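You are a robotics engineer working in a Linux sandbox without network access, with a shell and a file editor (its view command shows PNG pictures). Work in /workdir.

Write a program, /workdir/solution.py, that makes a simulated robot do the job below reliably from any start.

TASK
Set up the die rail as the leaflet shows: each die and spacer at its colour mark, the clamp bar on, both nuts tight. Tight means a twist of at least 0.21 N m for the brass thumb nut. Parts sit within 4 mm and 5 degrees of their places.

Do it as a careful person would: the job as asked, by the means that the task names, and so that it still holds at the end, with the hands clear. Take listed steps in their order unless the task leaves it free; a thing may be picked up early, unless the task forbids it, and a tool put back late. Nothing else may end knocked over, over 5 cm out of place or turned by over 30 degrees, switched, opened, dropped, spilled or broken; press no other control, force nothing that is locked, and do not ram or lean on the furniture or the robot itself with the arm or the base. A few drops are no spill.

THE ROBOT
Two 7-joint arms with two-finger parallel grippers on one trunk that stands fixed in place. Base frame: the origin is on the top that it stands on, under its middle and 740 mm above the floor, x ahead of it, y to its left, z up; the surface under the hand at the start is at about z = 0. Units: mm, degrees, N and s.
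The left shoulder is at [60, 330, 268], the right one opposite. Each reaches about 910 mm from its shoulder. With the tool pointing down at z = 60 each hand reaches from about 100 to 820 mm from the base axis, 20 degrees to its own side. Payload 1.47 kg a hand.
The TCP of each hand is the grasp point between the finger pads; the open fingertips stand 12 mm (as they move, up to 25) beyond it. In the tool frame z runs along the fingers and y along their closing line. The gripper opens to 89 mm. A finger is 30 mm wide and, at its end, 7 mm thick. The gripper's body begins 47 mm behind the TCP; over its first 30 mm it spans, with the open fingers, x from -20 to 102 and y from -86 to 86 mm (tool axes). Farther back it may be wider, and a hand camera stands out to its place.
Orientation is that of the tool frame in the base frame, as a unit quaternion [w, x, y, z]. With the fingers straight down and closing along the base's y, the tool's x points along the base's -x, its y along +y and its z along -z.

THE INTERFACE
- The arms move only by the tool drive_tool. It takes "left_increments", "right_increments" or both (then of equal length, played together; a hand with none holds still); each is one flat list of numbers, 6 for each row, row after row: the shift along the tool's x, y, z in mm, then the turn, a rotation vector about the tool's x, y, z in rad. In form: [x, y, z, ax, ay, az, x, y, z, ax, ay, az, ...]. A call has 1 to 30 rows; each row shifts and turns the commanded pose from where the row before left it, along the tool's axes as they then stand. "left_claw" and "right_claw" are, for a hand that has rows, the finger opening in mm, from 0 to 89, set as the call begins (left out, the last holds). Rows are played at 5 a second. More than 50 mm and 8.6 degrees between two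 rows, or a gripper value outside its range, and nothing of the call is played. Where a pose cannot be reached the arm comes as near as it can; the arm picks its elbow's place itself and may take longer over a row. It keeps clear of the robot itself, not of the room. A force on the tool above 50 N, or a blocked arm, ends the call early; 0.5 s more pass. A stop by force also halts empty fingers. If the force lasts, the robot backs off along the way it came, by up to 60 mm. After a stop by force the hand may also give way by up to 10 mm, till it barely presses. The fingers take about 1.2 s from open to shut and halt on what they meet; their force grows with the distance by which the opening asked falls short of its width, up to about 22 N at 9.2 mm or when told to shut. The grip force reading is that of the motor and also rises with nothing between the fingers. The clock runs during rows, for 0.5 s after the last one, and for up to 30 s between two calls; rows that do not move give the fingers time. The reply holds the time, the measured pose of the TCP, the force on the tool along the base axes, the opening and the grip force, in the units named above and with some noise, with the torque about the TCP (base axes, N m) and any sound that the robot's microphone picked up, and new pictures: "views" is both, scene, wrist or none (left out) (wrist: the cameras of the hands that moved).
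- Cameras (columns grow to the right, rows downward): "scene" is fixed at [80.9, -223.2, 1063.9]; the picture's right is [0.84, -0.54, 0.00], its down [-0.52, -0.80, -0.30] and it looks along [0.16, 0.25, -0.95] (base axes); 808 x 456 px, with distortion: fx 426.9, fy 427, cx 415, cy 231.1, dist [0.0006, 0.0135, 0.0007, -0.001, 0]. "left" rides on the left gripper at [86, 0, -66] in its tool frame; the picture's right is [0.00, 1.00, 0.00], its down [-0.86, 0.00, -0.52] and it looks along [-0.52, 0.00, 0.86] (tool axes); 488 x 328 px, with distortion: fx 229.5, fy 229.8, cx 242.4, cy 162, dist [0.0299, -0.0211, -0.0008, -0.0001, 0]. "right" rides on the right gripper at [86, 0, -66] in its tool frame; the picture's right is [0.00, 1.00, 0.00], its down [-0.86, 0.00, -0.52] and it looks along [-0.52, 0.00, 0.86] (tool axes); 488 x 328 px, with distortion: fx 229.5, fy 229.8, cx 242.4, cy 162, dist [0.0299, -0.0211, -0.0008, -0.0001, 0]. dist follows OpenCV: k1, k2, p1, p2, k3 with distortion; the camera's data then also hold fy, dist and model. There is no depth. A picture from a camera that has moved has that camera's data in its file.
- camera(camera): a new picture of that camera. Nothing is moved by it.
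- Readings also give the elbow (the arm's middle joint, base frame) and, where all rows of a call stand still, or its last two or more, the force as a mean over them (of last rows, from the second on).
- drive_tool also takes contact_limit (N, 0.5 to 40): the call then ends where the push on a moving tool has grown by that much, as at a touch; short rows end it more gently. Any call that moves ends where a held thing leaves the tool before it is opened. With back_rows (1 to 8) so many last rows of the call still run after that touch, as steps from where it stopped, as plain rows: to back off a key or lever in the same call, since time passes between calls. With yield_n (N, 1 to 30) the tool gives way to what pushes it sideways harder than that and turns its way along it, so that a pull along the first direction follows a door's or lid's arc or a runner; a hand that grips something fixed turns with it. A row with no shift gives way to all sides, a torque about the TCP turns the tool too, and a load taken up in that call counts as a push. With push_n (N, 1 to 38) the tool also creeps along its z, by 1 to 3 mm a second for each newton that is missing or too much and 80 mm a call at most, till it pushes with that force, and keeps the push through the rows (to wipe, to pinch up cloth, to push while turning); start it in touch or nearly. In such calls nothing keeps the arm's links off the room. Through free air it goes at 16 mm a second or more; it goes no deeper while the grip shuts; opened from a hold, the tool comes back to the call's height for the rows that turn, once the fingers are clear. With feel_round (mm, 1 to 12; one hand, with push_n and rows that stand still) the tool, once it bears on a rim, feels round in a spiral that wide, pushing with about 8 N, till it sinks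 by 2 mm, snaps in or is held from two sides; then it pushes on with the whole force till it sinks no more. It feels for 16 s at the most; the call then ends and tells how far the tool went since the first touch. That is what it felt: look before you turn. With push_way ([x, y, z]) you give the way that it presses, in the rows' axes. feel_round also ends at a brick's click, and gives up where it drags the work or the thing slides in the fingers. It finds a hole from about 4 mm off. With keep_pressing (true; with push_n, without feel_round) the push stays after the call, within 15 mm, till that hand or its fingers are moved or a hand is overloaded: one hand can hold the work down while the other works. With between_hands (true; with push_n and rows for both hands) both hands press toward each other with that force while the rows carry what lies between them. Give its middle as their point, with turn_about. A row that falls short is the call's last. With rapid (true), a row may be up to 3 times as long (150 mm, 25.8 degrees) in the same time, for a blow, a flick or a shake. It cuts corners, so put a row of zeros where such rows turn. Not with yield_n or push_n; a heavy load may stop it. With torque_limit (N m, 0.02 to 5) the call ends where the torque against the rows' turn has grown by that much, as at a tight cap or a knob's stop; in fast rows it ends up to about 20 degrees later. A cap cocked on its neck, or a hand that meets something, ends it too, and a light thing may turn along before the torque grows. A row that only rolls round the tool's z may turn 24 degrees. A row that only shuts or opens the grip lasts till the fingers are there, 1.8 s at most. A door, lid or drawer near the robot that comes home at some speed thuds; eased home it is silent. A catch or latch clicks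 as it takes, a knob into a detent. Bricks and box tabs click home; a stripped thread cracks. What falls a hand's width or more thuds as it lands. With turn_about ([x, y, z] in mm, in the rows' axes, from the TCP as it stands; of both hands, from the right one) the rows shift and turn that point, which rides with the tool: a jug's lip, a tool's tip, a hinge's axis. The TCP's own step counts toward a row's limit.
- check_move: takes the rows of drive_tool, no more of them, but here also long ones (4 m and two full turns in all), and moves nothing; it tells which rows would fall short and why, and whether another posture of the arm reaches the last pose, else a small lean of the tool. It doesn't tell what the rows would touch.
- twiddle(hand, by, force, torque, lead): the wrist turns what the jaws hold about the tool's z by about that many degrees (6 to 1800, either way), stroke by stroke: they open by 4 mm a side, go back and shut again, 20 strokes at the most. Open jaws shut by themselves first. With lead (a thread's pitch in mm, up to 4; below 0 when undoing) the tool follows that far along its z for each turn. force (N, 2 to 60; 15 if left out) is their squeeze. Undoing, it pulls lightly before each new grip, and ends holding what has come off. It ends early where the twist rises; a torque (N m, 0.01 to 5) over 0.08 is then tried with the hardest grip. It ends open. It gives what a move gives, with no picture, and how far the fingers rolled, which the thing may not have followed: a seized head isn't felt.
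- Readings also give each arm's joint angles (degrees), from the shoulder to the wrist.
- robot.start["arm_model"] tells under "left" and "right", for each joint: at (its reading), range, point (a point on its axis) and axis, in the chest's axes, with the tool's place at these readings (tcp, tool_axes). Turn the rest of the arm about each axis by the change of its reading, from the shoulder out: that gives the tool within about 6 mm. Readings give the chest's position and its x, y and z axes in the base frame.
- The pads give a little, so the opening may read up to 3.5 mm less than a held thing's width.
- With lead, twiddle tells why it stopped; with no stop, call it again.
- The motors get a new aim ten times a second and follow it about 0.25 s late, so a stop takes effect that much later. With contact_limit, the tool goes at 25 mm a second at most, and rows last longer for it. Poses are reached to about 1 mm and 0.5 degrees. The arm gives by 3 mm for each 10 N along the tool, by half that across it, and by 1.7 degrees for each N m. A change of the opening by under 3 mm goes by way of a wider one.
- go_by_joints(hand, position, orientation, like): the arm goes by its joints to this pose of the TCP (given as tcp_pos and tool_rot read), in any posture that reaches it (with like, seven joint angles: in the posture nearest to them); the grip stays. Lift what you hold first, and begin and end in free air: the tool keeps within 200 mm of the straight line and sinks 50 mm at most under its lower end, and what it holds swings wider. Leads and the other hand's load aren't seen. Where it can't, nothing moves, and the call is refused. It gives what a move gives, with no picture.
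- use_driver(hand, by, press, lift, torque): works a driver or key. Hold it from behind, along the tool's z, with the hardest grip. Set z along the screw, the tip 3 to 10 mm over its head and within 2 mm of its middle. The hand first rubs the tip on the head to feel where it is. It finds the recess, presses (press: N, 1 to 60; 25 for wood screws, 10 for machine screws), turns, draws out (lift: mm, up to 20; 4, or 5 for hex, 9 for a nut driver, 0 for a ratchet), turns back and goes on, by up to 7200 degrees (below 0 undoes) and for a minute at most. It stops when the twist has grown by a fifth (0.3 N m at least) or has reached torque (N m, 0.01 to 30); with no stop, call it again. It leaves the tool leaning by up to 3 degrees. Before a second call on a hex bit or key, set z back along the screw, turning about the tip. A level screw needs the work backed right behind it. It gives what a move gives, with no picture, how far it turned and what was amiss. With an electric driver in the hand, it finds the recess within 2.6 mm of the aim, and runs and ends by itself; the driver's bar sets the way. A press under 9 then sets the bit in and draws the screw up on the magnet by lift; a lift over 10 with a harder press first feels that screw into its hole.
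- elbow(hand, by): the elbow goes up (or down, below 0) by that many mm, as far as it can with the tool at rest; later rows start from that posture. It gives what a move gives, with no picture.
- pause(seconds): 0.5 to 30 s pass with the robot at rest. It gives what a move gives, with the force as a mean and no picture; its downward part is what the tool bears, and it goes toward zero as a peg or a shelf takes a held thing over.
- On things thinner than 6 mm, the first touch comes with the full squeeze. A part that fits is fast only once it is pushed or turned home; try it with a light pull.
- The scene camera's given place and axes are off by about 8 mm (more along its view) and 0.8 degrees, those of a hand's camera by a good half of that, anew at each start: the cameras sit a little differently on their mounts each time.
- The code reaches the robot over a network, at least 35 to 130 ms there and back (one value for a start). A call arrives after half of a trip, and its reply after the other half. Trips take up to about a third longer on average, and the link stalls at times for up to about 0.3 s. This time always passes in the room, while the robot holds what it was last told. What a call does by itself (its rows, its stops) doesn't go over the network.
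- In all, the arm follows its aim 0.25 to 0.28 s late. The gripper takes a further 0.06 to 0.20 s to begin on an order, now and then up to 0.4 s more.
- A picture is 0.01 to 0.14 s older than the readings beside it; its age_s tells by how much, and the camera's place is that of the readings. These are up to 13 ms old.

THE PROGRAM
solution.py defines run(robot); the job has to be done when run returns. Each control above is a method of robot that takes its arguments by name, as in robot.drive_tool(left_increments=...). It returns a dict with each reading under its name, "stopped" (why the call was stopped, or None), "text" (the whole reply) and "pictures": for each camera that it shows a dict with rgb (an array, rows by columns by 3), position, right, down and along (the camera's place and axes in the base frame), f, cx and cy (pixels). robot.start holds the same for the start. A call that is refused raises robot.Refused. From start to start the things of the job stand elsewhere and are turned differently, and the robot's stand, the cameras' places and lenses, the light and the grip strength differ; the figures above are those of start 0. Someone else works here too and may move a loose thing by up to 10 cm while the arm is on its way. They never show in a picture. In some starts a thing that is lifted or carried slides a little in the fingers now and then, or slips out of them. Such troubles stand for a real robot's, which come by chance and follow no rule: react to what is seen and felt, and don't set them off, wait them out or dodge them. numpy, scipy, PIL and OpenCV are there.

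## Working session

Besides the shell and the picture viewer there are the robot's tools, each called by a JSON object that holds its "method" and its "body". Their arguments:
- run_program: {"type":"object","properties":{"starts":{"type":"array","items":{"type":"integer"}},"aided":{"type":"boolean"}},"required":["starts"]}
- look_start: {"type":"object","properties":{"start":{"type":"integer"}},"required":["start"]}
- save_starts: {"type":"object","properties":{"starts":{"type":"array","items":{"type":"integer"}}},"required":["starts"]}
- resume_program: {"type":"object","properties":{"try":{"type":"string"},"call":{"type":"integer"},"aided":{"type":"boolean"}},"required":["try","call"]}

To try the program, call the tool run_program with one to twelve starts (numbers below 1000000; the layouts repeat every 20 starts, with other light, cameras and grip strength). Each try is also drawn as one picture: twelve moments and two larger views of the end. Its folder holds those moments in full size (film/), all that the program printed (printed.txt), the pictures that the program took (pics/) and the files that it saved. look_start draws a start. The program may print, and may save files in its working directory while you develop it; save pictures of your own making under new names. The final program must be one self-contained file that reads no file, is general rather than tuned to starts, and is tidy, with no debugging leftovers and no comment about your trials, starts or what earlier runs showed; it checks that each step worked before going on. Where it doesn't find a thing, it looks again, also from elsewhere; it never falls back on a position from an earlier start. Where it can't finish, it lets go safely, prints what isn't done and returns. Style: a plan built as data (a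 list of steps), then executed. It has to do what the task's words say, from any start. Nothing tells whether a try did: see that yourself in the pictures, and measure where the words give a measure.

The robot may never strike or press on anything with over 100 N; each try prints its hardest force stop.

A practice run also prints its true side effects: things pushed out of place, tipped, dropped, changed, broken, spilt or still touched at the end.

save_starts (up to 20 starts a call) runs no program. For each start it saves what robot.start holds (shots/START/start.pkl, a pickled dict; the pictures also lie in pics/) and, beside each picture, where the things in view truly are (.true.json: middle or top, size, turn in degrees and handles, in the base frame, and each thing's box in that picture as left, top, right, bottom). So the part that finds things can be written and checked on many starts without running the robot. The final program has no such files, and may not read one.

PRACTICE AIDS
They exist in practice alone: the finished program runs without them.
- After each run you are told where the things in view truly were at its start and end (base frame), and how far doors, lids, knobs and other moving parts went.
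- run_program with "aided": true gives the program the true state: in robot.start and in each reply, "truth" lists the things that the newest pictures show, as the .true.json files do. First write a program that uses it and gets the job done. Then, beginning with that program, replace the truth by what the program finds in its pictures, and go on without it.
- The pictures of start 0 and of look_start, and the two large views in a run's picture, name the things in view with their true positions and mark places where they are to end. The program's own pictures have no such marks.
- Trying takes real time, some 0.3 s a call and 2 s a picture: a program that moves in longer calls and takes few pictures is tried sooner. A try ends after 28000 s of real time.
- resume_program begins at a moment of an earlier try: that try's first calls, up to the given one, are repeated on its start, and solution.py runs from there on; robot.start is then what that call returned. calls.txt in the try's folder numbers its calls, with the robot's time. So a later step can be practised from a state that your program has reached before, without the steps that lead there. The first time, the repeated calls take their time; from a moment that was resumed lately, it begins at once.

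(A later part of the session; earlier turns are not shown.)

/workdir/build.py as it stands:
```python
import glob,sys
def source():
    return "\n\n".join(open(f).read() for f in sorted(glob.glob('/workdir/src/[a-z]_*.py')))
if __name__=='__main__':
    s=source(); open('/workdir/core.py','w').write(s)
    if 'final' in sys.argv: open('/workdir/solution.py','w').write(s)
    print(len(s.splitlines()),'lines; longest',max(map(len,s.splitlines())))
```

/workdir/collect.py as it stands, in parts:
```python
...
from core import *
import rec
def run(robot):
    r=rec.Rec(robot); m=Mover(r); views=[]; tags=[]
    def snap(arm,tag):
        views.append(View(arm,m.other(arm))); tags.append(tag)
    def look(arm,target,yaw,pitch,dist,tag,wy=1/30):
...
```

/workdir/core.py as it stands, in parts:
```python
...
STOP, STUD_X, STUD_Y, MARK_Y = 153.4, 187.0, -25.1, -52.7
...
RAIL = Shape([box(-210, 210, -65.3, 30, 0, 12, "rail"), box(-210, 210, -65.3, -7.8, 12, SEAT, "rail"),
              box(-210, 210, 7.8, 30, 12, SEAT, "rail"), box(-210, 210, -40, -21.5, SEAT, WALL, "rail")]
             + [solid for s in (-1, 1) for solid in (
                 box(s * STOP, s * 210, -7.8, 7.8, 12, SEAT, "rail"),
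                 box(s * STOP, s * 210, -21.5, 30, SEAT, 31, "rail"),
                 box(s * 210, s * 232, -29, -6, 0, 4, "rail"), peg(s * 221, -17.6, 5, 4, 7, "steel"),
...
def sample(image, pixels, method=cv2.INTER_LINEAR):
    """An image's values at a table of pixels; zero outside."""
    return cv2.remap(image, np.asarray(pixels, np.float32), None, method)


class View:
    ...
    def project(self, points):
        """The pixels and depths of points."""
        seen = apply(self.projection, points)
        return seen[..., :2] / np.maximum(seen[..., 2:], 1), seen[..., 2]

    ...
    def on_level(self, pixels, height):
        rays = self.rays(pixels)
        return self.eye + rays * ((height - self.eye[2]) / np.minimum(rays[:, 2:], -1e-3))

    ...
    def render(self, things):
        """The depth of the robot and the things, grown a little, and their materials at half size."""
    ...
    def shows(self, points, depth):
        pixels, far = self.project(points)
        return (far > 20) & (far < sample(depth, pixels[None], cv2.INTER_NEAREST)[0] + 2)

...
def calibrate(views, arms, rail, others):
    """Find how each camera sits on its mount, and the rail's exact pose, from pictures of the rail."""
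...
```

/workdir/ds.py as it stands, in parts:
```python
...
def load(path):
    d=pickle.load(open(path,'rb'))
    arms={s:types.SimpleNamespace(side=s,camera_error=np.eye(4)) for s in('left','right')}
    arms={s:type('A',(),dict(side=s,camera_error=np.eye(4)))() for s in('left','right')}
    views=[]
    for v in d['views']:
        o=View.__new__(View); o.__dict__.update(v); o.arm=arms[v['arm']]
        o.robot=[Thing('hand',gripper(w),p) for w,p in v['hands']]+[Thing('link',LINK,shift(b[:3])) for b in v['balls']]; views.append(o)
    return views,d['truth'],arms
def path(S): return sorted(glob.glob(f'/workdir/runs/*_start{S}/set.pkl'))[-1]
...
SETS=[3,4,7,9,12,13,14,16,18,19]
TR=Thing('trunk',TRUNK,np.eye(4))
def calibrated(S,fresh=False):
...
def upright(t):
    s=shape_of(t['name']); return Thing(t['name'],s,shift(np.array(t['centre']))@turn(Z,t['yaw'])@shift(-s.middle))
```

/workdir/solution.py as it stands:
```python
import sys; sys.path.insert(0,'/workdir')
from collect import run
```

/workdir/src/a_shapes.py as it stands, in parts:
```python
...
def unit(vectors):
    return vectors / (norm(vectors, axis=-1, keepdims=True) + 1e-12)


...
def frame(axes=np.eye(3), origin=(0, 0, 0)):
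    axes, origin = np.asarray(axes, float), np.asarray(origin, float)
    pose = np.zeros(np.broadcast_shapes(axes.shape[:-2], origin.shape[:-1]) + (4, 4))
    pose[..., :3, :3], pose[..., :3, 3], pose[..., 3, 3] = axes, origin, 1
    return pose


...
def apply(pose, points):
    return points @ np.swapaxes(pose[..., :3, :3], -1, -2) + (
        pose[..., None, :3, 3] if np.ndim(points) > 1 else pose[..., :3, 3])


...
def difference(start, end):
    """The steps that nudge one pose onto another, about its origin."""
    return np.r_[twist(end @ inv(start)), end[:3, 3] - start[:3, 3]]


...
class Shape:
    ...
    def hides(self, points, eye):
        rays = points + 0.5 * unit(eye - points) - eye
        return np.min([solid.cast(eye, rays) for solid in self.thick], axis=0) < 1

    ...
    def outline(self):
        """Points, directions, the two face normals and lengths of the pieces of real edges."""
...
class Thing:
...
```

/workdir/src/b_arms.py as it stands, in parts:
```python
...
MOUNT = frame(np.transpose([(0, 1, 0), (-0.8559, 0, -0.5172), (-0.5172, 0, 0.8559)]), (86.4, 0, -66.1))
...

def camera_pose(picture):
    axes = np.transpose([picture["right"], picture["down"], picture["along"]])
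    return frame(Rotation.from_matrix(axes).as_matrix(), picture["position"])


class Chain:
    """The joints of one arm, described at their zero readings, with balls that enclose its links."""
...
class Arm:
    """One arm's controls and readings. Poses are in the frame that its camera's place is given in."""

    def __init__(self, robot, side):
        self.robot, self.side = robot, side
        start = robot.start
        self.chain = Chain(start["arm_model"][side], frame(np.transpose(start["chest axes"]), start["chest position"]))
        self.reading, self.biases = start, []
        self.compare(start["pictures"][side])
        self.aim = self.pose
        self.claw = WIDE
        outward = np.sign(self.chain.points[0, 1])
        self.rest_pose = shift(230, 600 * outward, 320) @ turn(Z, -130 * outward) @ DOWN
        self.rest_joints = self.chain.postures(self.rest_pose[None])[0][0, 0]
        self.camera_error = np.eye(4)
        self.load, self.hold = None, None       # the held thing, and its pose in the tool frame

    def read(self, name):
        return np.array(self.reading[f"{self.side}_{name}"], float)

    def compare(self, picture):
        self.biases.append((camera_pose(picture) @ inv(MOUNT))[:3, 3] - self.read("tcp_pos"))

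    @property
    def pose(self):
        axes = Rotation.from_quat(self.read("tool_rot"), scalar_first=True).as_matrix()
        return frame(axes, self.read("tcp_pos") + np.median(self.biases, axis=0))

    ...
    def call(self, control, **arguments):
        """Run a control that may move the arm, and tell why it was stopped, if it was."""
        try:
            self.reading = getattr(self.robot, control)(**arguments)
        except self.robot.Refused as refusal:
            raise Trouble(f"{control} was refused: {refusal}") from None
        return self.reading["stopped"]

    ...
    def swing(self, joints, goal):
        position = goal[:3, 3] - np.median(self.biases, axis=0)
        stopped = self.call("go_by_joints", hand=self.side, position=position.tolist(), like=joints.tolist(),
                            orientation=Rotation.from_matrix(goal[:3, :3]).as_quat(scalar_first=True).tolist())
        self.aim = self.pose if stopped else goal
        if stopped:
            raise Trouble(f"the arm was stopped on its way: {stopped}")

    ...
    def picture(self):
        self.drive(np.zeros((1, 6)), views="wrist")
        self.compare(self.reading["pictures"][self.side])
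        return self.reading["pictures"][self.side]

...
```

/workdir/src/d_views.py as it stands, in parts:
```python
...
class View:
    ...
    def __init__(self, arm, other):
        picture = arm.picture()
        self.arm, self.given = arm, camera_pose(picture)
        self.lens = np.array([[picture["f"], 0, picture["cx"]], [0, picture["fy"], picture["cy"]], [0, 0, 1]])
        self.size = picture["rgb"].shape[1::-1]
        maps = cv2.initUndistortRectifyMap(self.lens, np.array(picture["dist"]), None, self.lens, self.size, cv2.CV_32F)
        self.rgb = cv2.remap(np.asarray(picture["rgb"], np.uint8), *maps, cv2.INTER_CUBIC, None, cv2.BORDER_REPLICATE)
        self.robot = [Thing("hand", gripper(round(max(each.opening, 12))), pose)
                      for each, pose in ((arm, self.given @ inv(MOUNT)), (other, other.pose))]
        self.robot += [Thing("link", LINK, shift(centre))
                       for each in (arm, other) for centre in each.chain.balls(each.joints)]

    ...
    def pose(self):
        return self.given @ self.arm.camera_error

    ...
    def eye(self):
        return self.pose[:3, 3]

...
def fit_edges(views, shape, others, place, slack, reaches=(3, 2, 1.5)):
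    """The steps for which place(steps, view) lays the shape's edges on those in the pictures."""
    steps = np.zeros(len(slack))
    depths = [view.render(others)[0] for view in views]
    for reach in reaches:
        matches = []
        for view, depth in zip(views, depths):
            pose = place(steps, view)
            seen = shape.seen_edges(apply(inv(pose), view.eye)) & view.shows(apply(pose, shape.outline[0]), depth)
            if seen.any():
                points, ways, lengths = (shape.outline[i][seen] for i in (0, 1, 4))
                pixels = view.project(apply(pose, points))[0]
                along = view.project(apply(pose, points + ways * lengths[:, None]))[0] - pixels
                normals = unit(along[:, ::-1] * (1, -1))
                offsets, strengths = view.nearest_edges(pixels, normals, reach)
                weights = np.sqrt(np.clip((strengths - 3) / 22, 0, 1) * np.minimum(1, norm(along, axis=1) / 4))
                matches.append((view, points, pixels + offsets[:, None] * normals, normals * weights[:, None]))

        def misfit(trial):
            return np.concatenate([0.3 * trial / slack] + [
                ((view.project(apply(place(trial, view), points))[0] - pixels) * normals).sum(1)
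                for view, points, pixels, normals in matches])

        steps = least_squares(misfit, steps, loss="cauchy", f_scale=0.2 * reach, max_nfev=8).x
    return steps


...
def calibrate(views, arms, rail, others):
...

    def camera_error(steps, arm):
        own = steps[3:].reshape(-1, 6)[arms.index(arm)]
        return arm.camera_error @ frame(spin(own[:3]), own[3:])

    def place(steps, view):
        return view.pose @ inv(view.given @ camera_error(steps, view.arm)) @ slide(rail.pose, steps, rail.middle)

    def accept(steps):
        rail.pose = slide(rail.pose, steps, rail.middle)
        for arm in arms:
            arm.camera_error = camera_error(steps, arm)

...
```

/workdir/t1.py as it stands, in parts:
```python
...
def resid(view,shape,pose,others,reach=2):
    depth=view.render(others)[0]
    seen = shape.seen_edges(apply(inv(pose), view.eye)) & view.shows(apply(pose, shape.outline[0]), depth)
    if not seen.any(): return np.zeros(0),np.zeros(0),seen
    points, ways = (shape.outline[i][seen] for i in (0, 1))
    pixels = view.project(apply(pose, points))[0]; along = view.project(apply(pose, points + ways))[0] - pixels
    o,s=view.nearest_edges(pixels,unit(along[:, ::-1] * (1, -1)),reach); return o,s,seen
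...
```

```bash
cd /workdir && python3 - <<'E'
s=open('src/d_views.py').read()
s=s.replace("""                matches.append((view, points, pixels + offsets[:, None] * normals, normals * weights[:, None]))
""","""                found = pixels + offsets[:, None] * normals
                if reach <= 2:
                    across = abs(found @ normals.T - (pixels * normals).sum(1))
                    beside = abs(found @ unit(along).T - (pixels * unit(along)).sum(1)) < 0.5 * norm(along, axis=1) + 1
                    rivals = beside & (abs(normals @ normals.T) > 0.9) & (across < abs(offsets)[:, None] - 0.2)
                    weights[rivals.any(1)] = 0
                matches.append((view, points, found, normals * weights[:, None]))
""")
open('src/d_views.py','w').write(s)
E
cat > t3.py <<'E'
import sys,time; sys.path.insert(0,'/workdir')
from ds import *
from t1 import resid
mode=sys.argv[1]
P=RAIL.outline[0]
if 'c' in mode:
    keep=(abs(P[:,2]-24.2)<.01)&((abs(RAIL.outline[1][:,0])>.9))|((P[:,1]>29.9)&(P[:,2]>20))|((abs(P[:,0])>209.9)&(P[:,2]>20))
    if 'e' in mode: keep|=(abs(P[:,2]-24.2)<.01)&(abs(P[:,0])>150)|(abs(abs(P[:,0])-STOP)<.01)&(P[:,2]>30.9)
    RAIL.outline=tuple(a[keep] for a in RAIL.outline)
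out=[]
for S in SETS:
    t0=time.time(); views,truth,arms,rail=calibrated(S,True)
    d=difference(np.eye(4),rail.pose)[2:5]; e=(d+2.5)%5-2.5; out.append(e)
    vs=[v for v in views if v.tag in('survey','rail')]
    print(S,e,np.array([np.median(abs(o[s>12])) if (s>12).any() else -1 for o,s,_ in (resid(v,RAIL,rail.pose,[TR]) for v in vs)]),round(time.time()-t0,1))
print(np.mean(out,0),np.std(out,0))
E
python3 build.py; python3 t3.py u > tmp/u.txt & python3 t3.py ce; wait; cat tmp/u.txt
```

```text
819 lines; longest 120
3 [-0.11  0.45 -0.31] [ 0.31  0.23  0.36  0.27  0.13  0.39  0.1  -1.    0.14  0.83  0.29  0.18  0.27  0.15] 10.5
4 [ 0.03 -0.05 -1.23] [-1.   -1.    0.3   0.35  0.39  0.44  0.24  0.26  0.21  0.67  0.14  0.15  0.18  0.23] 11.2
7 [-0.05 -0.27  0.54] [-1.    0.15  0.21  0.35  0.28  0.59  0.18  0.2   0.16  0.28  0.31  0.26  0.12  0.2 ] 10.6
9 [ 0.13 -0.83 -0.97] [-1.    0.2   0.24  0.23  0.22  0.3   0.15  0.39  0.15  0.57  0.24  0.18  0.17  0.3 ] 11.9
12 [ 0.13 -0.28 -0.65] [ 0.33  0.51  0.11  0.26  0.19  0.27 -1.   -1.    0.12  0.41  0.2   0.18  0.21  0.3 ] 11.2
13 [ 0.27 -0.82 -0.39] [-1.    0.52  0.52  0.47  0.37  0.16  0.37 -1.    0.16  0.61  0.28  0.15  0.39  0.31] 13.7
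14 [ 0.15 -1.07  0.5 ] [ 0.26  0.21  0.36  0.32  0.22  0.28  0.59 -1.    0.18  0.47  0.33  0.17  0.21  0.2 ] 14.2
16 [ 0.12 -1.25 -1.31] [ 0.3   0.39  0.21  0.29  0.28  0.19  0.18 -1.    0.17  1.23  0.3   0.23  0.12  0.13] 15.8
18 [-0.03  0.07  0.26] [ 0.49  0.35  0.22  0.26  0.14  0.42  0.13 -1.    0.15  0.2   0.26  0.14  1.56  0.23] 13.1
19 [ 0.25 -1.21 -0.87] [ 0.29  0.3   0.28  0.4   0.21  0.15  0.51 -1.    0.2   0.43  0.37  0.23  0.19  0.29] 12.3
[ 0.09 -0.53 -0.44] [0.12 0.56 0.65]
3 [-0.24  0.4  -0.21] [ 0.75  0.48  0.28  0.74  0.68  0.49  0.33 -1.    0.32  0.67  0.36  0.26  0.55  0.31] 13.8
4 [0.06 0.07 0.01] [-1.   -1.    0.42  0.65  0.79  0.46  0.55  0.55  0.27  0.51  0.37  0.36  0.61  0.44] 11.8
7 [-0.   -0.16  0.5 ] [0.52 0.26 0.29 0.64 0.77 0.38 0.28 0.91 0.31 0.43 0.37 0.36 0.38 0.37] 12.3
9 [ 0.22 -0.74 -0.88] [-1.    0.48  0.5   0.46  0.46  0.34  0.69  0.55  0.29  0.59  0.39  0.37  0.46  0.4 ] 13.5
12 [ 0.16 -0.15 -0.39] [ 0.56  0.66  0.23  0.6   0.77  0.23  0.62 -1.    0.27  0.65  0.36  0.31  0.5   0.37] 14.7
13 [ 0.38 -0.74 -0.27] [1.18 0.62 0.34 0.79 0.53 0.22 0.62 0.79 0.26 0.54 0.27 0.32 0.49 0.45] 14.8
14 [ 0.16 -1.01 -0.23] [0.53 0.4  0.4  0.66 0.42 0.55 0.56 0.29 0.37 0.45 0.34 0.3  0.55 0.43] 17.6
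16 [ 0.16 -0.84 -0.71] [ 0.54  0.52  0.22  0.64  0.74  0.22  0.45 -1.    0.27  0.79  0.34  0.33  0.67  0.4 ] 17.2
18 [-0.15  0.62 -0.42] [ 0.81  0.54  0.26  0.51  0.61  0.33  0.29 -1.    0.33  0.75  0.46  0.3   0.42  0.28] 13.0
19 [ 0.24 -0.96 -0.78] [ 0.77  0.43  0.39  0.65  0.45  0.4   0.56 -1.    0.4   0.49  0.3   0.35  0.77  0.43] 10.4
[ 0.1  -0.35 -0.34] [0.18 0.56 0.39]
```

```bash
cd /workdir && cat > t3.py <<'E'
import sys,time; sys.path.insert(0,'/workdir')
from ds import *
P=RAIL.outline[0]
keep=(abs(P[:,2]-24.2)<.01)&((abs(RAIL.outline[1][:,0])>.9))|((P[:,1]>29.9)&(P[:,2]>20))|((abs(P[:,0])>209.9)&(P[:,2]>20))
keep|=(abs(P[:,2]-24.2)<.01)&(abs(P[:,0])>150)|(abs(abs(P[:,0])-STOP)<.01)&(P[:,2]>30.9)
RAIL.outline=tuple(a[keep] for a in RAIL.outline)
for S in SETS[int(sys.argv[1])::2]:
    views,truth,arms,rail=calibrated(S); things=[upright(t) for t in truth]
    for a in arms.values():
        r=Thing('r',RAIL,rail.pose.copy()); e0=a.camera_error
        try: calibrate([v for v in views if v.arm is a],[a],r,[TR]+things)
        except Trouble as e: print(e)
        d=difference(np.eye(4),r.pose)[2:5]; print(S,a.side,(d+2.5)%5-2.5,difference(e0,a.camera_error),end='  ')
    print()
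E
python3 t3.py 0 > tmp/u.txt & python3 t3.py 1; wait; cat tmp/u.txt
```

```text
4 left [-0.   -0.13 -1.42] [-0.23  0.05  0.08 -0.35 -1.05  1.11]  4 right [-0.03  0.29  0.1 ] [-0.1  -0.07  0.07  0.34 -0.61  0.04]  
9 left [ 0.04 -1.07 -1.25] [ 0.09  0.03  0.21 -0.25  0.21 -0.05]  9 right [ 0.   -0.14 -0.36] [-0.06 -0.12  0.18  0.21 -0.11  0.26]  
13 left [ 0.11 -1.4  -0.61] [ 0.11  0.12  0.3  -0.86  0.25  0.49]  13 right [ 0.04 -0.08 -0.37] [-0.01 -0.02  0.3  -0.17  0.07 -0.13]  
16 left [ 0.04 -1.33 -1.43] [-0.2   0.03  0.12 -0.53 -1.22  0.91]  16 right [-0.01 -0.39 -0.5 ] [-0.11  0.06  0.18 -0.39 -0.42  0.4 ]  
19 left [ 0.1  -1.51 -0.62] [-0.05  0.06  0.14 -0.81 -0.65  0.09]  19 right [ 0.06 -0.5  -0.98] [-0.02  0.04  0.19 -0.36 -0.19 -0.14]  
3 left [ 0.05  0.74 -0.06] [-0.04  0.06 -0.27 -0.27 -0.27  0.08]  3 right [ 0.06 -0.16 -0.48] [ 0.24 -0.22 -0.32  1.18  0.56 -0.12]  
7 left [ 0.03 -0.1   0.96] [ 0.07  0.03 -0.02 -0.24  0.15 -0.18]  7 right [-0.04 -0.54 -0.37] [ 0.09 -0.06 -0.01  0.8   0.14  0.78]  
12 left [ 0.04 -0.49 -1.45] [-0.2   0.02  0.13 -0.44 -0.97  0.71]  12 right [ 0.    0.28 -0.28] [ 0.09  0.05  0.18 -0.36  0.34  0.01]  
14 left [ 0.08 -1.24  0.57] [ 0.1  -0.02  0.07 -0.22  0.34  0.62]  14 right [ 0.02 -0.48 -0.41] [-0.05  0.05  0.19 -0.4  -0.3  -0.11]  
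18 left [ 0.03  1.03 -0.49] [-0.    0.05 -0.16 -0.23 -0.12  0.07]  18 right [-0.02 -0.05  0.44] [-0.06 -0.15 -0.17  1.24 -0.69  0.75]  
```

```bash
cd /workdir && python3 - <<'E'
s=open('src/b_arms.py').read()
s=s.replace('''def camera_pose(picture):
    axes = np.transpose([picture["right"], picture["down"], picture["along"]])
    return frame(Rotation.from_matrix(axes).as_matrix(), picture["position"])


''','')
s=s.replace('''"""One arm's controls and readings. Poses are in the frame that its camera's place is given in."""''','''"""One arm's controls and readings."""''')
s=s.replace('''        self.reading, self.biases = start, []
        self.compare(start["pictures"][side])
''','''        self.reading = start
''')
s=s.replace('''    def compare(self, picture):
        self.biases.append((camera_pose(picture) @ inv(MOUNT))[:3, 3] - self.read("tcp_pos"))

''','')
s=s.replace('''        axes = Rotation.from_quat(self.read("tool_rot"), scalar_first=True).as_matrix()
        return frame(axes, self.read("tcp_pos") + np.median(self.biases, axis=0))''','''        return frame(Rotation.from_quat(self.read("tool_rot"), scalar_first=True).as_matrix(), self.read("tcp_pos"))''')
s=s.replace('''        position = goal[:3, 3] - np.median(self.biases, axis=0)
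        stopped = self.call("go_by_joints", hand=self.side, position=position.tolist(), like''','''        stopped = self.call("go_by_joints", hand=self.side, position=goal[:3, 3].tolist(), like''')
s=s.replace('''        self.compare(self.reading["pictures"][self.side])
''','')
open('src/b_arms.py','w').write(s)
s=open('src/d_views.py').read()
s=s.replace('''        self.arm, self.given = arm, camera_pose(picture)
''','''        axes = Rotation.from_matrix(np.transpose([picture["right"], picture["down"], picture["along"]])).as_matrix()
        self.arm, self.tool = arm, frame(axes @ MOUNT[:3, :3].T, arm.pose[:3, 3])
''')
s=s.replace("(arm, self.given @ inv(MOUNT))","(arm, self.tool)")
s=s.replace("return self.given @ self.arm.camera_error","return self.tool @ self.arm.mount")
s=s.replace('''    def camera_error(steps, arm):''','''    def mount(steps, arm):''').replace("return arm.camera_error @ frame","return arm.mount @ frame").replace("inv(view.given @ camera_error(steps, view.arm))","inv(view.tool @ mount(steps, view.arm))").replace("arm.camera_error = camera_error(steps, arm)","arm.mount = mount(steps, arm)")
open('src/d_views.py','w').write(s)
s=open('src/b_arms.py').read()
s=s.replace("        self.camera_error = np.eye(4)\n","        self.mount = MOUNT\n")
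open('src/b_arms.py','w').write(s)
s=open('ds.py').read()
s=s.replace("    arms={s:types.SimpleNamespace(side=s,camera_error=np.eye(4)) for s in('left','right')}\n","")
s=s.replace("camera_error=np.eye(4)","mount=MOUNT").replace("camera_error","mount")
s=s.replace("    for v in d['views']:\n","""    import rec
    reads=[r for n,kw,r in rec.load(path.replace('set.pkl','rec.pkl')) if n=='drive_tool']
    for v,r in zip(d['views'],reads):
        v['tool']=frame(v['given'][:3,:3]@MOUNT[:3,:3].T,r[v['arm']+'_tcp_pos']); v['hands'][0]=(v['hands'][0][0],v['tool'])
""")
open('ds.py','w').write(s)
E
cat > t3.py <<'E'
import sys,time; sys.path.insert(0,'/workdir')
from ds import *
from t1 import resid
mode=sys.argv[1]
P=RAIL.outline[0]
if 'c' in mode:
    keep=(abs(P[:,2]-24.2)<.01)&((abs(RAIL.outline[1][:,0])>.9))|((P[:,1]>29.9)&(P[:,2]>20))|((abs(P[:,0])>209.9)&(P[:,2]>20))
    keep|=(abs(P[:,2]-24.2)<.01)&(abs(P[:,0])>150)|(abs(abs(P[:,0])-STOP)<.01)&(P[:,2]>30.9)
    RAIL.outline=tuple(a[keep] for a in RAIL.outline)
out=[]
for S in SETS:
    t0=time.time(); views,truth,arms,rail=calibrated(S,True)
    d=difference(np.eye(4),rail.pose)[2:5]; e=(d+2.5)%5-2.5; out.append(e)
    print(S,e,[difference(np.eye(4),inv(MOUNT)@a.mount) for a in arms.values()],round(time.time()-t0,1))
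print(np.mean(out,0),np.std(out,0))
E
python3 build.py; python3 t3.py c > tmp/u.txt & sleep 5; python3 t3.py u; wait; cat tmp/u.txt
```

```text
808 lines; longest 120
3 [ 0.01 -0.09 -0.44] [array([-0.03, -0.21, -0.1 ,  0.37,  0.93, -1.19]), array([-0.43,  0.38, -0.56,  0.02, -5.41,  2.5 ])] 11.0
4 [ 0.01 -0.27  0.14] [array([ 0.3 ,  0.22, -0.26, -3.89,  0.27,  0.33]), array([-0.66, -0.29,  0.11,  7.03,  0.71, -2.23])] 10.1
7 [ 0.   -0.11 -0.39] [array([  0.07,   0.34,   0.05,   0.86,   1.22, -10.27]), array([ 0.54,  0.25, -0.63,  1.13, -4.02, -9.54])] 10.7
9 [ 0.01 -0.42 -0.04] [array([ 0.14,  0.26, -0.23, -5.88,  2.59,  3.14]), array([ 0.39,  0.21, -0.05,  1.16, -0.46,  0.68])] 10.0
12 [-0.01 -0.29 -0.09] [array([ 0.03, -0.03,  0.36,  3.96,  1.68, -3.61]), array([-0.3 ,  0.32, -0.17,  2.2 , -2.58,  7.64])] 11.0
13 [-0.01 -0.15 -0.01] [array([-0.12, -0.03, -0.41,  2.76, -2.9 ,  5.28]), array([ 0.33,  0.72, -0.09, -3.74, -0.39,  0.86])] 10.6
14 [ 0.   -0.35 -0.09] [array([ 0.24, -0.13, -0.06,  0.55,  0.29, -0.85]), array([-0.22,  0.5 ,  0.2 ,  0.49,  2.43, -7.34])] 9.6
16 [ 0.   -0.5  -0.14] [array([ 0.31,  0.41, -0.45,  1.  ,  0.94, -0.11]), array([-0.07,  0.06,  0.48, -3.31,  2.63, -3.13])] 6.0
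18 [ 0.04 -0.43  0.02] [array([ 0.24,  0.12, -0.02, -1.06,  1.33,  0.47]), array([-0.39, -0.19,  0.37,  0.53, -0.7 , -8.01])] 6.8
19 [ 0.   -0.48 -0.41] [array([-0.58, -0.13, -0.04,  1.  ,  3.56,  1.79]), array([-0.24,  0.25,  0.45, -4.16,  1.44,  0.65])] 9.2
[ 0.01 -0.31 -0.14] [0.01 0.14 0.19]
3 [ 0.05 -0.1  -0.54] [array([-0.06, -0.13, -0.1 , -0.06,  0.69, -0.83]), array([-0.37,  0.36, -0.58,  0.2 , -5.29,  2.53])] 4.8
4 [ 0.03 -0.27  0.19] [array([ 0.32,  0.16, -0.31, -3.71,  0.2 ,  0.45]), array([-0.71, -0.33,  0.09,  7.31,  0.31, -2.04])] 8.4
7 [-0.01 -0.15 -0.53] [array([ 0.04,  0.37,  0.08,  0.66,  0.93, -9.98]), array([ 0.49,  0.17, -0.65,  1.59, -4.51, -9.39])] 8.4
9 [ 0.03 -0.4  -0.1 ] [array([ 0.1 ,  0.24, -0.27, -5.84,  2.34,  3.19]), array([ 0.36,  0.14, -0.05,  1.54, -0.74,  0.84])] 7.0
12 [ 0.03 -0.35 -0.19] [array([-0.01, -0.02,  0.35,  3.83,  1.42, -3.42]), array([-0.12,  0.3 , -0.23,  2.37, -2.05,  7.75])] 10.4
13 [ 0.02 -0.18  0.05] [array([-0.13,  0.03, -0.45,  2.42, -3.13,  5.42]), array([ 0.32,  0.66, -0.15, -3.44, -0.51,  1.05])] 7.1
14 [ 0.04 -0.29 -0.11] [array([ 0.21, -0.1 , -0.08,  0.34,  0.06, -0.72]), array([-0.22,  0.52,  0.18,  0.4 ,  2.35, -7.36])] 7.9
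16 [ 0.04 -0.49 -0.19] [array([ 0.3 ,  0.43, -0.47,  0.82,  0.78,  0.09]), array([ 0.05,  0.03,  0.45, -3.11,  3.01, -3.13])] 8.5
18 [ 0.05 -0.38  0.05] [array([ 0.28,  0.13, -0.03, -1.09,  1.33,  0.73]), array([-0.29, -0.21,  0.38,  0.72, -0.4 , -8.03])] 8.6
19 [ 0.05 -0.42 -0.5 ] [array([-0.6 , -0.11, -0.08,  0.79,  3.39,  2.02]), array([-0.21,  0.2 ,  0.41, -3.86,  1.39,  0.66])] 7.7
[ 0.03 -0.3  -0.19] [0.02 0.12 0.25]
```

```bash
cd /workdir && cat > t4.py <<'E'
import sys,time; sys.path.insert(0,'/workdir')
from ds import *
from collections import defaultdict
acc=defaultdict(list)
def matcol(rgb):
    p=rgb[::4,::4].reshape(-1,3).astype(float); g=p[(p[:,1]>1.08*p[:,0])&(p[:,1]>1.03*p[:,2])&(p[:,1]>50)]
    return np.median(g,0),len(g)/len(p)
for S in SETS:
    views,truth,arms,rail=calibrated(S)
    allt=[upright(t) for t in truth]+[rail]
    good=[x for x,t in zip(allt,truth+[dict(tilt=0,name='')]) if not t['tilt'] and not(t['name']=='leaflet' and S in(9,12))]
    loc=defaultdict(list)
    for vi,v in enumerate(views):
        m,fr=matcol(v.rgb); f=np.log((v.rgb.astype(np.float32)+8)/(m+8).astype(np.float32))
        loc[v.arm.side,'matcol'].append(np.r_[m,fr][None])
        depth,mat=v.render(allt+[TR])
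        px=2*np.argwhere(cv2.erode((mat==0).astype(np.uint8),None,iterations=2))[::23,::-1]; w=v.on_level(px,0); ok=(w[:,0]>40)&(w[:,0]<620)&(abs(w[:,1]-rail.pose[1,3])<480)
        a=f[px[ok,1],px[ok,0]]; acc['mat'].append(np.c_[a,np.full((len(a),2),(S,vi))])
        for t in good:
            if norm(t.middle-v.eye)>(300 if t.shape.radius<60 else 600): continue
            P,N,A,M=t.shape.skin; eye=apply(inv(t.pose),v.eye)
            ok=((unit(eye-P)*N).sum(1)>.25)&~t.shape.hides(P,eye)&v.shows(apply(t.pose,P),v.render([o for o in allt if o is not t]+[TR])[0] if t.shape.radius<60 else depth+12)
            if not ok.any(): continue
            a=sample(f,v.project(apply(t.pose,P[ok]))[0][None])[0]; Nz=(N[ok]@t.pose[:3,:3].T)[:,2]
            for mm in set(M[ok]):
                key=mm if t.shape.radius<60 or mm in('wood','paper','rail') else t.name[:5]+'_'+mm
                if mm=='steel' and t.shape.radius<60:
                    for kk,sel in(('steel_up',Nz>.3),('steel_side',Nz<=.3)): acc[kk].append(np.c_[a,np.full((len(a),2),(S,vi))][(M[ok]==mm)&sel])
                acc[key].append(np.c_[a,np.full((len(a),2),(S,vi))][M[ok]==mm][::1 if t.shape.radius<60 else 5]); loc[v.arm.side,key].append(a[M[ok]==mm])
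    for h in('left','right'):
        print(S,h,np.median(np.vstack(loc[h,'matcol']),0),'minfrac',np.vstack(loc[h,'matcol'])[:,3].min().round(2),[np.median(np.vstack(loc[h,k]),0) for k in('wood','rail','rail_white')])
pickle.dump({k:np.vstack(a) for k,a in acc.items()},open('tmp/cols.pkl','wb'))
E
python3 t4.py | sed 's/array//g'; python3 - <<'E'
import pickle,numpy as np,cv2
C=pickle.load(open('/workdir/tmp/cols.pkl','rb'))
keys=['mat','wood','rail','paper','steel_up','steel_side','black','brass','blue','white','red','green','yellow','purple','clamp_steel','clamp_red']
tiles=[]
for k in keys:
    a=C[k][:,:3]; u=a[:,0]-a[:,1]; v=a[:,2]-a[:,1]; l=a.mean(1)
    row=[]
    for x,y,r in((u,v,[[-2,2.5],[-2,2.5]]),(u,l,[[-2,2.5],[-2.8,1.7]])):
        H=np.histogram2d(x,y,180,r)[0].T[::-1]; H=(np.log1p(H/H.max()*200)/np.log(201)*255).astype(np.uint8); H=cv2.applyColorMap(H,cv2.COLORMAP_INFERNO)
        H[:,80]=np.maximum(H[:,80],70); z=int(180*r[1][1]/4.5); H[z]=np.maximum(H[z],70); H[0]=255; row.append(H)
    t=np.hstack(row); t[:,0]=255; cv2.putText(t,k,(4,14),0,.5,(255,255,255)); tiles.append(t)
cv2.imwrite('/workdir/view/a.png',np.vstack([np.hstack(tiles[i:i+4]) for i in range(0,16,4)]))
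E
```

```text
3 left [76.   98.   84.    0.51] minfrac 0.29 [([0.91, 0.63, 0.71], dtype=float32), ([-0.24, -0.47, -0.26], dtype=float32), ([0.81, 0.58, 0.7 ], dtype=float32)]
3 right [ 87.   117.   102.     0.49] minfrac 0.2 [([0.78, 0.48, 0.55], dtype=float32), ([-0.51, -0.74, -0.54], dtype=float32), ([0.86, 0.62, 0.75], dtype=float32)]
4 left [ 80.   102.    90.     0.52] minfrac 0.26 [([0.76, 0.46, 0.53], dtype=float32), ([-0.24, -0.47, -0.27], dtype=float32), ([0.88, 0.63, 0.75], dtype=float32)]
4 right [ 84.   115.   104.     0.47] minfrac 0.19 [([0.81, 0.52, 0.59], dtype=float32), ([-0.46, -0.69, -0.48], dtype=float32), ([0.78, 0.52, 0.65], dtype=float32)]
7 left [ 88.   118.   101.     0.49] minfrac 0.22 [([0.76, 0.49, 0.57], dtype=float32), ([-0.21, -0.42, -0.22], dtype=float32), ([0.85, 0.61, 0.73], dtype=float32)]
7 right [101.   127.   104.     0.56] minfrac 0.39 [([0.72, 0.44, 0.52], dtype=float32), ([-0.52, -0.74, -0.53], dtype=float32), ([0.7 , 0.47, 0.6 ], dtype=float32)]
9 left [79.   99.   80.    0.51] minfrac 0.19 [([0.75, 0.46, 0.54], dtype=float32), ([-0.25, -0.48, -0.28], dtype=float32), ([0.93, 0.71, 0.84], dtype=float32)]
9 right [ 94.   110.    87.     0.51] minfrac 0.28 [([0.69, 0.41, 0.49], dtype=float32), ([-0.45, -0.68, -0.47], dtype=float32), ([0.76, 0.52, 0.67], dtype=float32)]
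12 left [ 82.  106.   92.    0.5] minfrac 0.38 [([0.75, 0.46, 0.54], dtype=float32), ([-0.21, -0.44, -0.24], dtype=float32), ([0.86, 0.63, 0.76], dtype=float32)]
12 right [ 83.  103.   89.    0.5] minfrac 0.22 [([0.74, 0.45, 0.52], dtype=float32), ([-0.49, -0.71, -0.51], dtype=float32), ([0.84, 0.61, 0.73], dtype=float32)]
13 left [ 94.   108.    86.     0.49] minfrac 0.22 [([0.7 , 0.43, 0.5 ], dtype=float32), ([-0.35, -0.58, -0.39], dtype=float32), ([0.74, 0.54, 0.68], dtype=float32)]
13 right [ 91.   112.    94.     0.52] minfrac 0.23 [([0.76, 0.48, 0.55], dtype=float32), ([-0.46, -0.69, -0.48], dtype=float32), ([0.77, 0.57, 0.72], dtype=float32)]
14 left [ 80.   103.    91.     0.48] minfrac 0.23 [([0.79, 0.5 , 0.57], dtype=float32), ([-0.25, -0.47, -0.27], dtype=float32), ([0.91, 0.68, 0.79], dtype=float32)]
14 right [ 83.   101.    88.     0.47] minfrac 0.26 [([0.79, 0.51, 0.58], dtype=float32), ([-0.44, -0.67, -0.47], dtype=float32), ([0.87, 0.63, 0.76], dtype=float32)]
16 left [ 81.  105.   90.    0.5] minfrac 0.21 [([0.82, 0.54, 0.62], dtype=float32), ([-0.26, -0.49, -0.28], dtype=float32), ([0.83, 0.58, 0.72], dtype=float32)]
16 right [120.   155.   133.     0.55] minfrac 0.27 [([0.69, 0.4 , 0.53], dtype=float32), ([-0.46, -0.69, -0.49], dtype=float32), ([0.64, 0.39, 0.54], dtype=float32)]
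18 left [78.  98.  85.   0.5] minfrac 0.33 [([0.75, 0.46, 0.54], dtype=float32), ([-0.17, -0.39, -0.19], dtype=float32), ([0.88, 0.64, 0.76], dtype=float32)]
18 right [ 83.   103.    90.     0.48] minfrac 0.19 [([0.8 , 0.52, 0.59], dtype=float32), ([-0.48, -0.71, -0.49], dtype=float32), ([0.84, 0.63, 0.76], dtype=float32)]
19 left [ 85.   108.    97.     0.48] minfrac 0.23 [([0.8 , 0.51, 0.58], dtype=float32), ([-0.24, -0.46, -0.26], dtype=float32), ([0.85, 0.62, 0.73], dtype=float32)]
19 right [ 86.   107.    91.     0.48] minfrac 0.25 [([0.77, 0.48, 0.54], dtype=float32), ([-0.41, -0.65, -0.44], dtype=float32), ([0.87, 0.64, 0.75], dtype=float32)]
```

View /workdir/view/a.png

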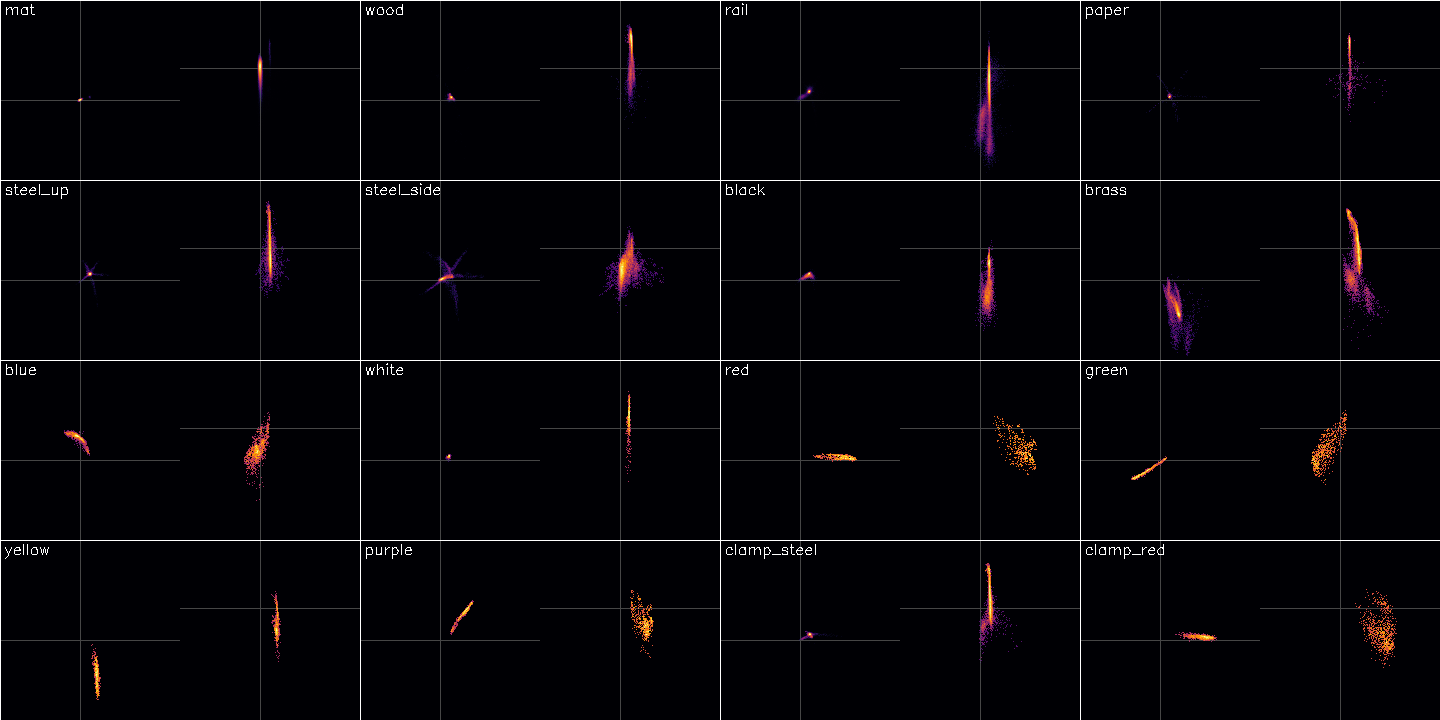

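```bash
cd /workdir && cat > t5.py <<'E'
import pickle,numpy as np
C=pickle.load(open('/workdir/tmp/cols.pkl','rb'))
C['steel']=np.vstack([C['steel_up'],C['steel_side'][::2],C['clamp_steel'][::2]]); C['red']=np.vstack([C['red'],C['clamp_red'][::2],C['rail_red']])
for c in('blue','green','yellow','purple','white'): C[c]=np.vstack([C[c],C['rail_'+c][::2]])
rng=np.random.default_rng(0)
for k,K in dict(mat=2,wood=2,rail=2,paper=1,steel=3,black=2,brass=3,blue=3,white=1,red=2,green=3,yellow=2,purple=3).items():
    a=C[k][:,:3]; a=a[rng.permutation(len(a))[:15000]]; F=np.c_[a[:,0]-a[:,1],a[:,2]-a[:,1],a.mean(1)].astype(float)
    if k in('blue','red','green','yellow','purple'): F=F[np.hypot(F[:,0]-.22,F[:,1]-.14)>.22]
    best=None
    for tr in range(5):
        mu=F[rng.choice(len(F),K)]; sd=np.tile(F.std(0),(K,1)); w=np.ones(K)/K
        for it in range(50):
            p=w*np.exp(-.5*(((F[:,None]-mu)/sd)**2).sum(2))/sd.prod(1)/15.75; tot=p.sum(1)+.03; r=p/tot[:,None]
            w=r.sum(0)/r.sum(); mu=(r.T@F)/r.sum(0)[:,None]; sd=np.sqrt(np.einsum('nk,nkd->kd',r,(F[:,None]-mu)**2)/r.sum(0)[:,None]+np.array([.012,.012,.1])**2)
        if best is None or np.log(tot).mean()>best[0]: best=np.log(tot).mean(),w,mu,sd
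    print(k,round(best[0],2),[tuple(np.r_[w,m,s].round(3).tolist()) for w,m,s in zip(*best[1:])])
E
python3 t5.py
```

```text
mat 5.71 [(0.974, 0.002, 0.001, -0.016, 0.022, 0.017, 0.171), (0.026, 0.022, 0.01, -0.504, 0.028, 0.022, 0.265)]
wood 4.13 [(0.715, 0.278, 0.076, 0.66, 0.023, 0.024, 0.199), (0.285, 0.28, 0.039, -0.169, 0.045, 0.037, 0.282)]
rail 3.51 [(0.221, 0.132, 0.142, -1.408, 0.103, 0.092, 0.406), (0.779, 0.229, 0.211, -0.324, 0.019, 0.021, 0.362)]
paper 3.68 [(1.0, 0.24, 0.085, 0.359, 0.019, 0.024, 0.425)]
steel 2.82 [(0.642, 0.248, 0.147, 0.078, 0.024, 0.023, 0.444), (0.156, 0.248, 0.134, -0.265, 0.081, 0.112, 0.294), (0.202, 0.06, 0.026, -0.559, 0.043, 0.027, 0.211)]
black 3.36 [(0.416, 0.228, 0.157, -0.459, 0.02, 0.019, 0.231), (0.584, 0.19, 0.097, -1.183, 0.073, 0.04, 0.265)]
brass 0.72 [(0.66, 0.451, -0.756, -0.03, 0.04, 0.148, 0.32), (0.177, 0.284, -0.73, -0.766, 0.081, 0.322, 0.225), (0.163, 0.265, -0.374, 0.736, 0.056, 0.175, 0.179)]
blue 2.24 [(0.272, -0.221, 0.661, -0.594, 0.072, 0.033, 0.382), (0.457, -0.081, 0.596, -0.478, 0.048, 0.032, 0.317), (0.271, 0.047, 0.49, -0.309, 0.05, 0.055, 0.33)]
white 4.4 [(1.0, 0.226, 0.099, 0.353, 0.021, 0.028, 0.356)]
red 1.95 [(0.454, 1.131, 0.055, -0.685, 0.154, 0.034, 0.266), (0.546, 0.944, 0.104, -0.062, 0.184, 0.024, 0.295)]
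green 1.78 [(0.419, -0.338, -0.283, -0.331, 0.071, 0.045, 0.371), (0.375, -0.571, -0.418, -0.8, 0.073, 0.039, 0.233), (0.205, -0.104, -0.133, -0.131, 0.092, 0.059, 0.282)]
yellow 1.76 [(0.588, 0.427, -1.002, -0.522, 0.03, 0.208, 0.251), (0.412, 0.394, -0.588, 0.069, 0.034, 0.154, 0.328)]
purple 2.0 [(0.277, 0.737, 0.846, -0.33, 0.044, 0.059, 0.305), (0.487, 0.63, 0.708, -0.274, 0.04, 0.047, 0.366), (0.236, 0.483, 0.531, -0.168, 0.058, 0.082, 0.318)]
```

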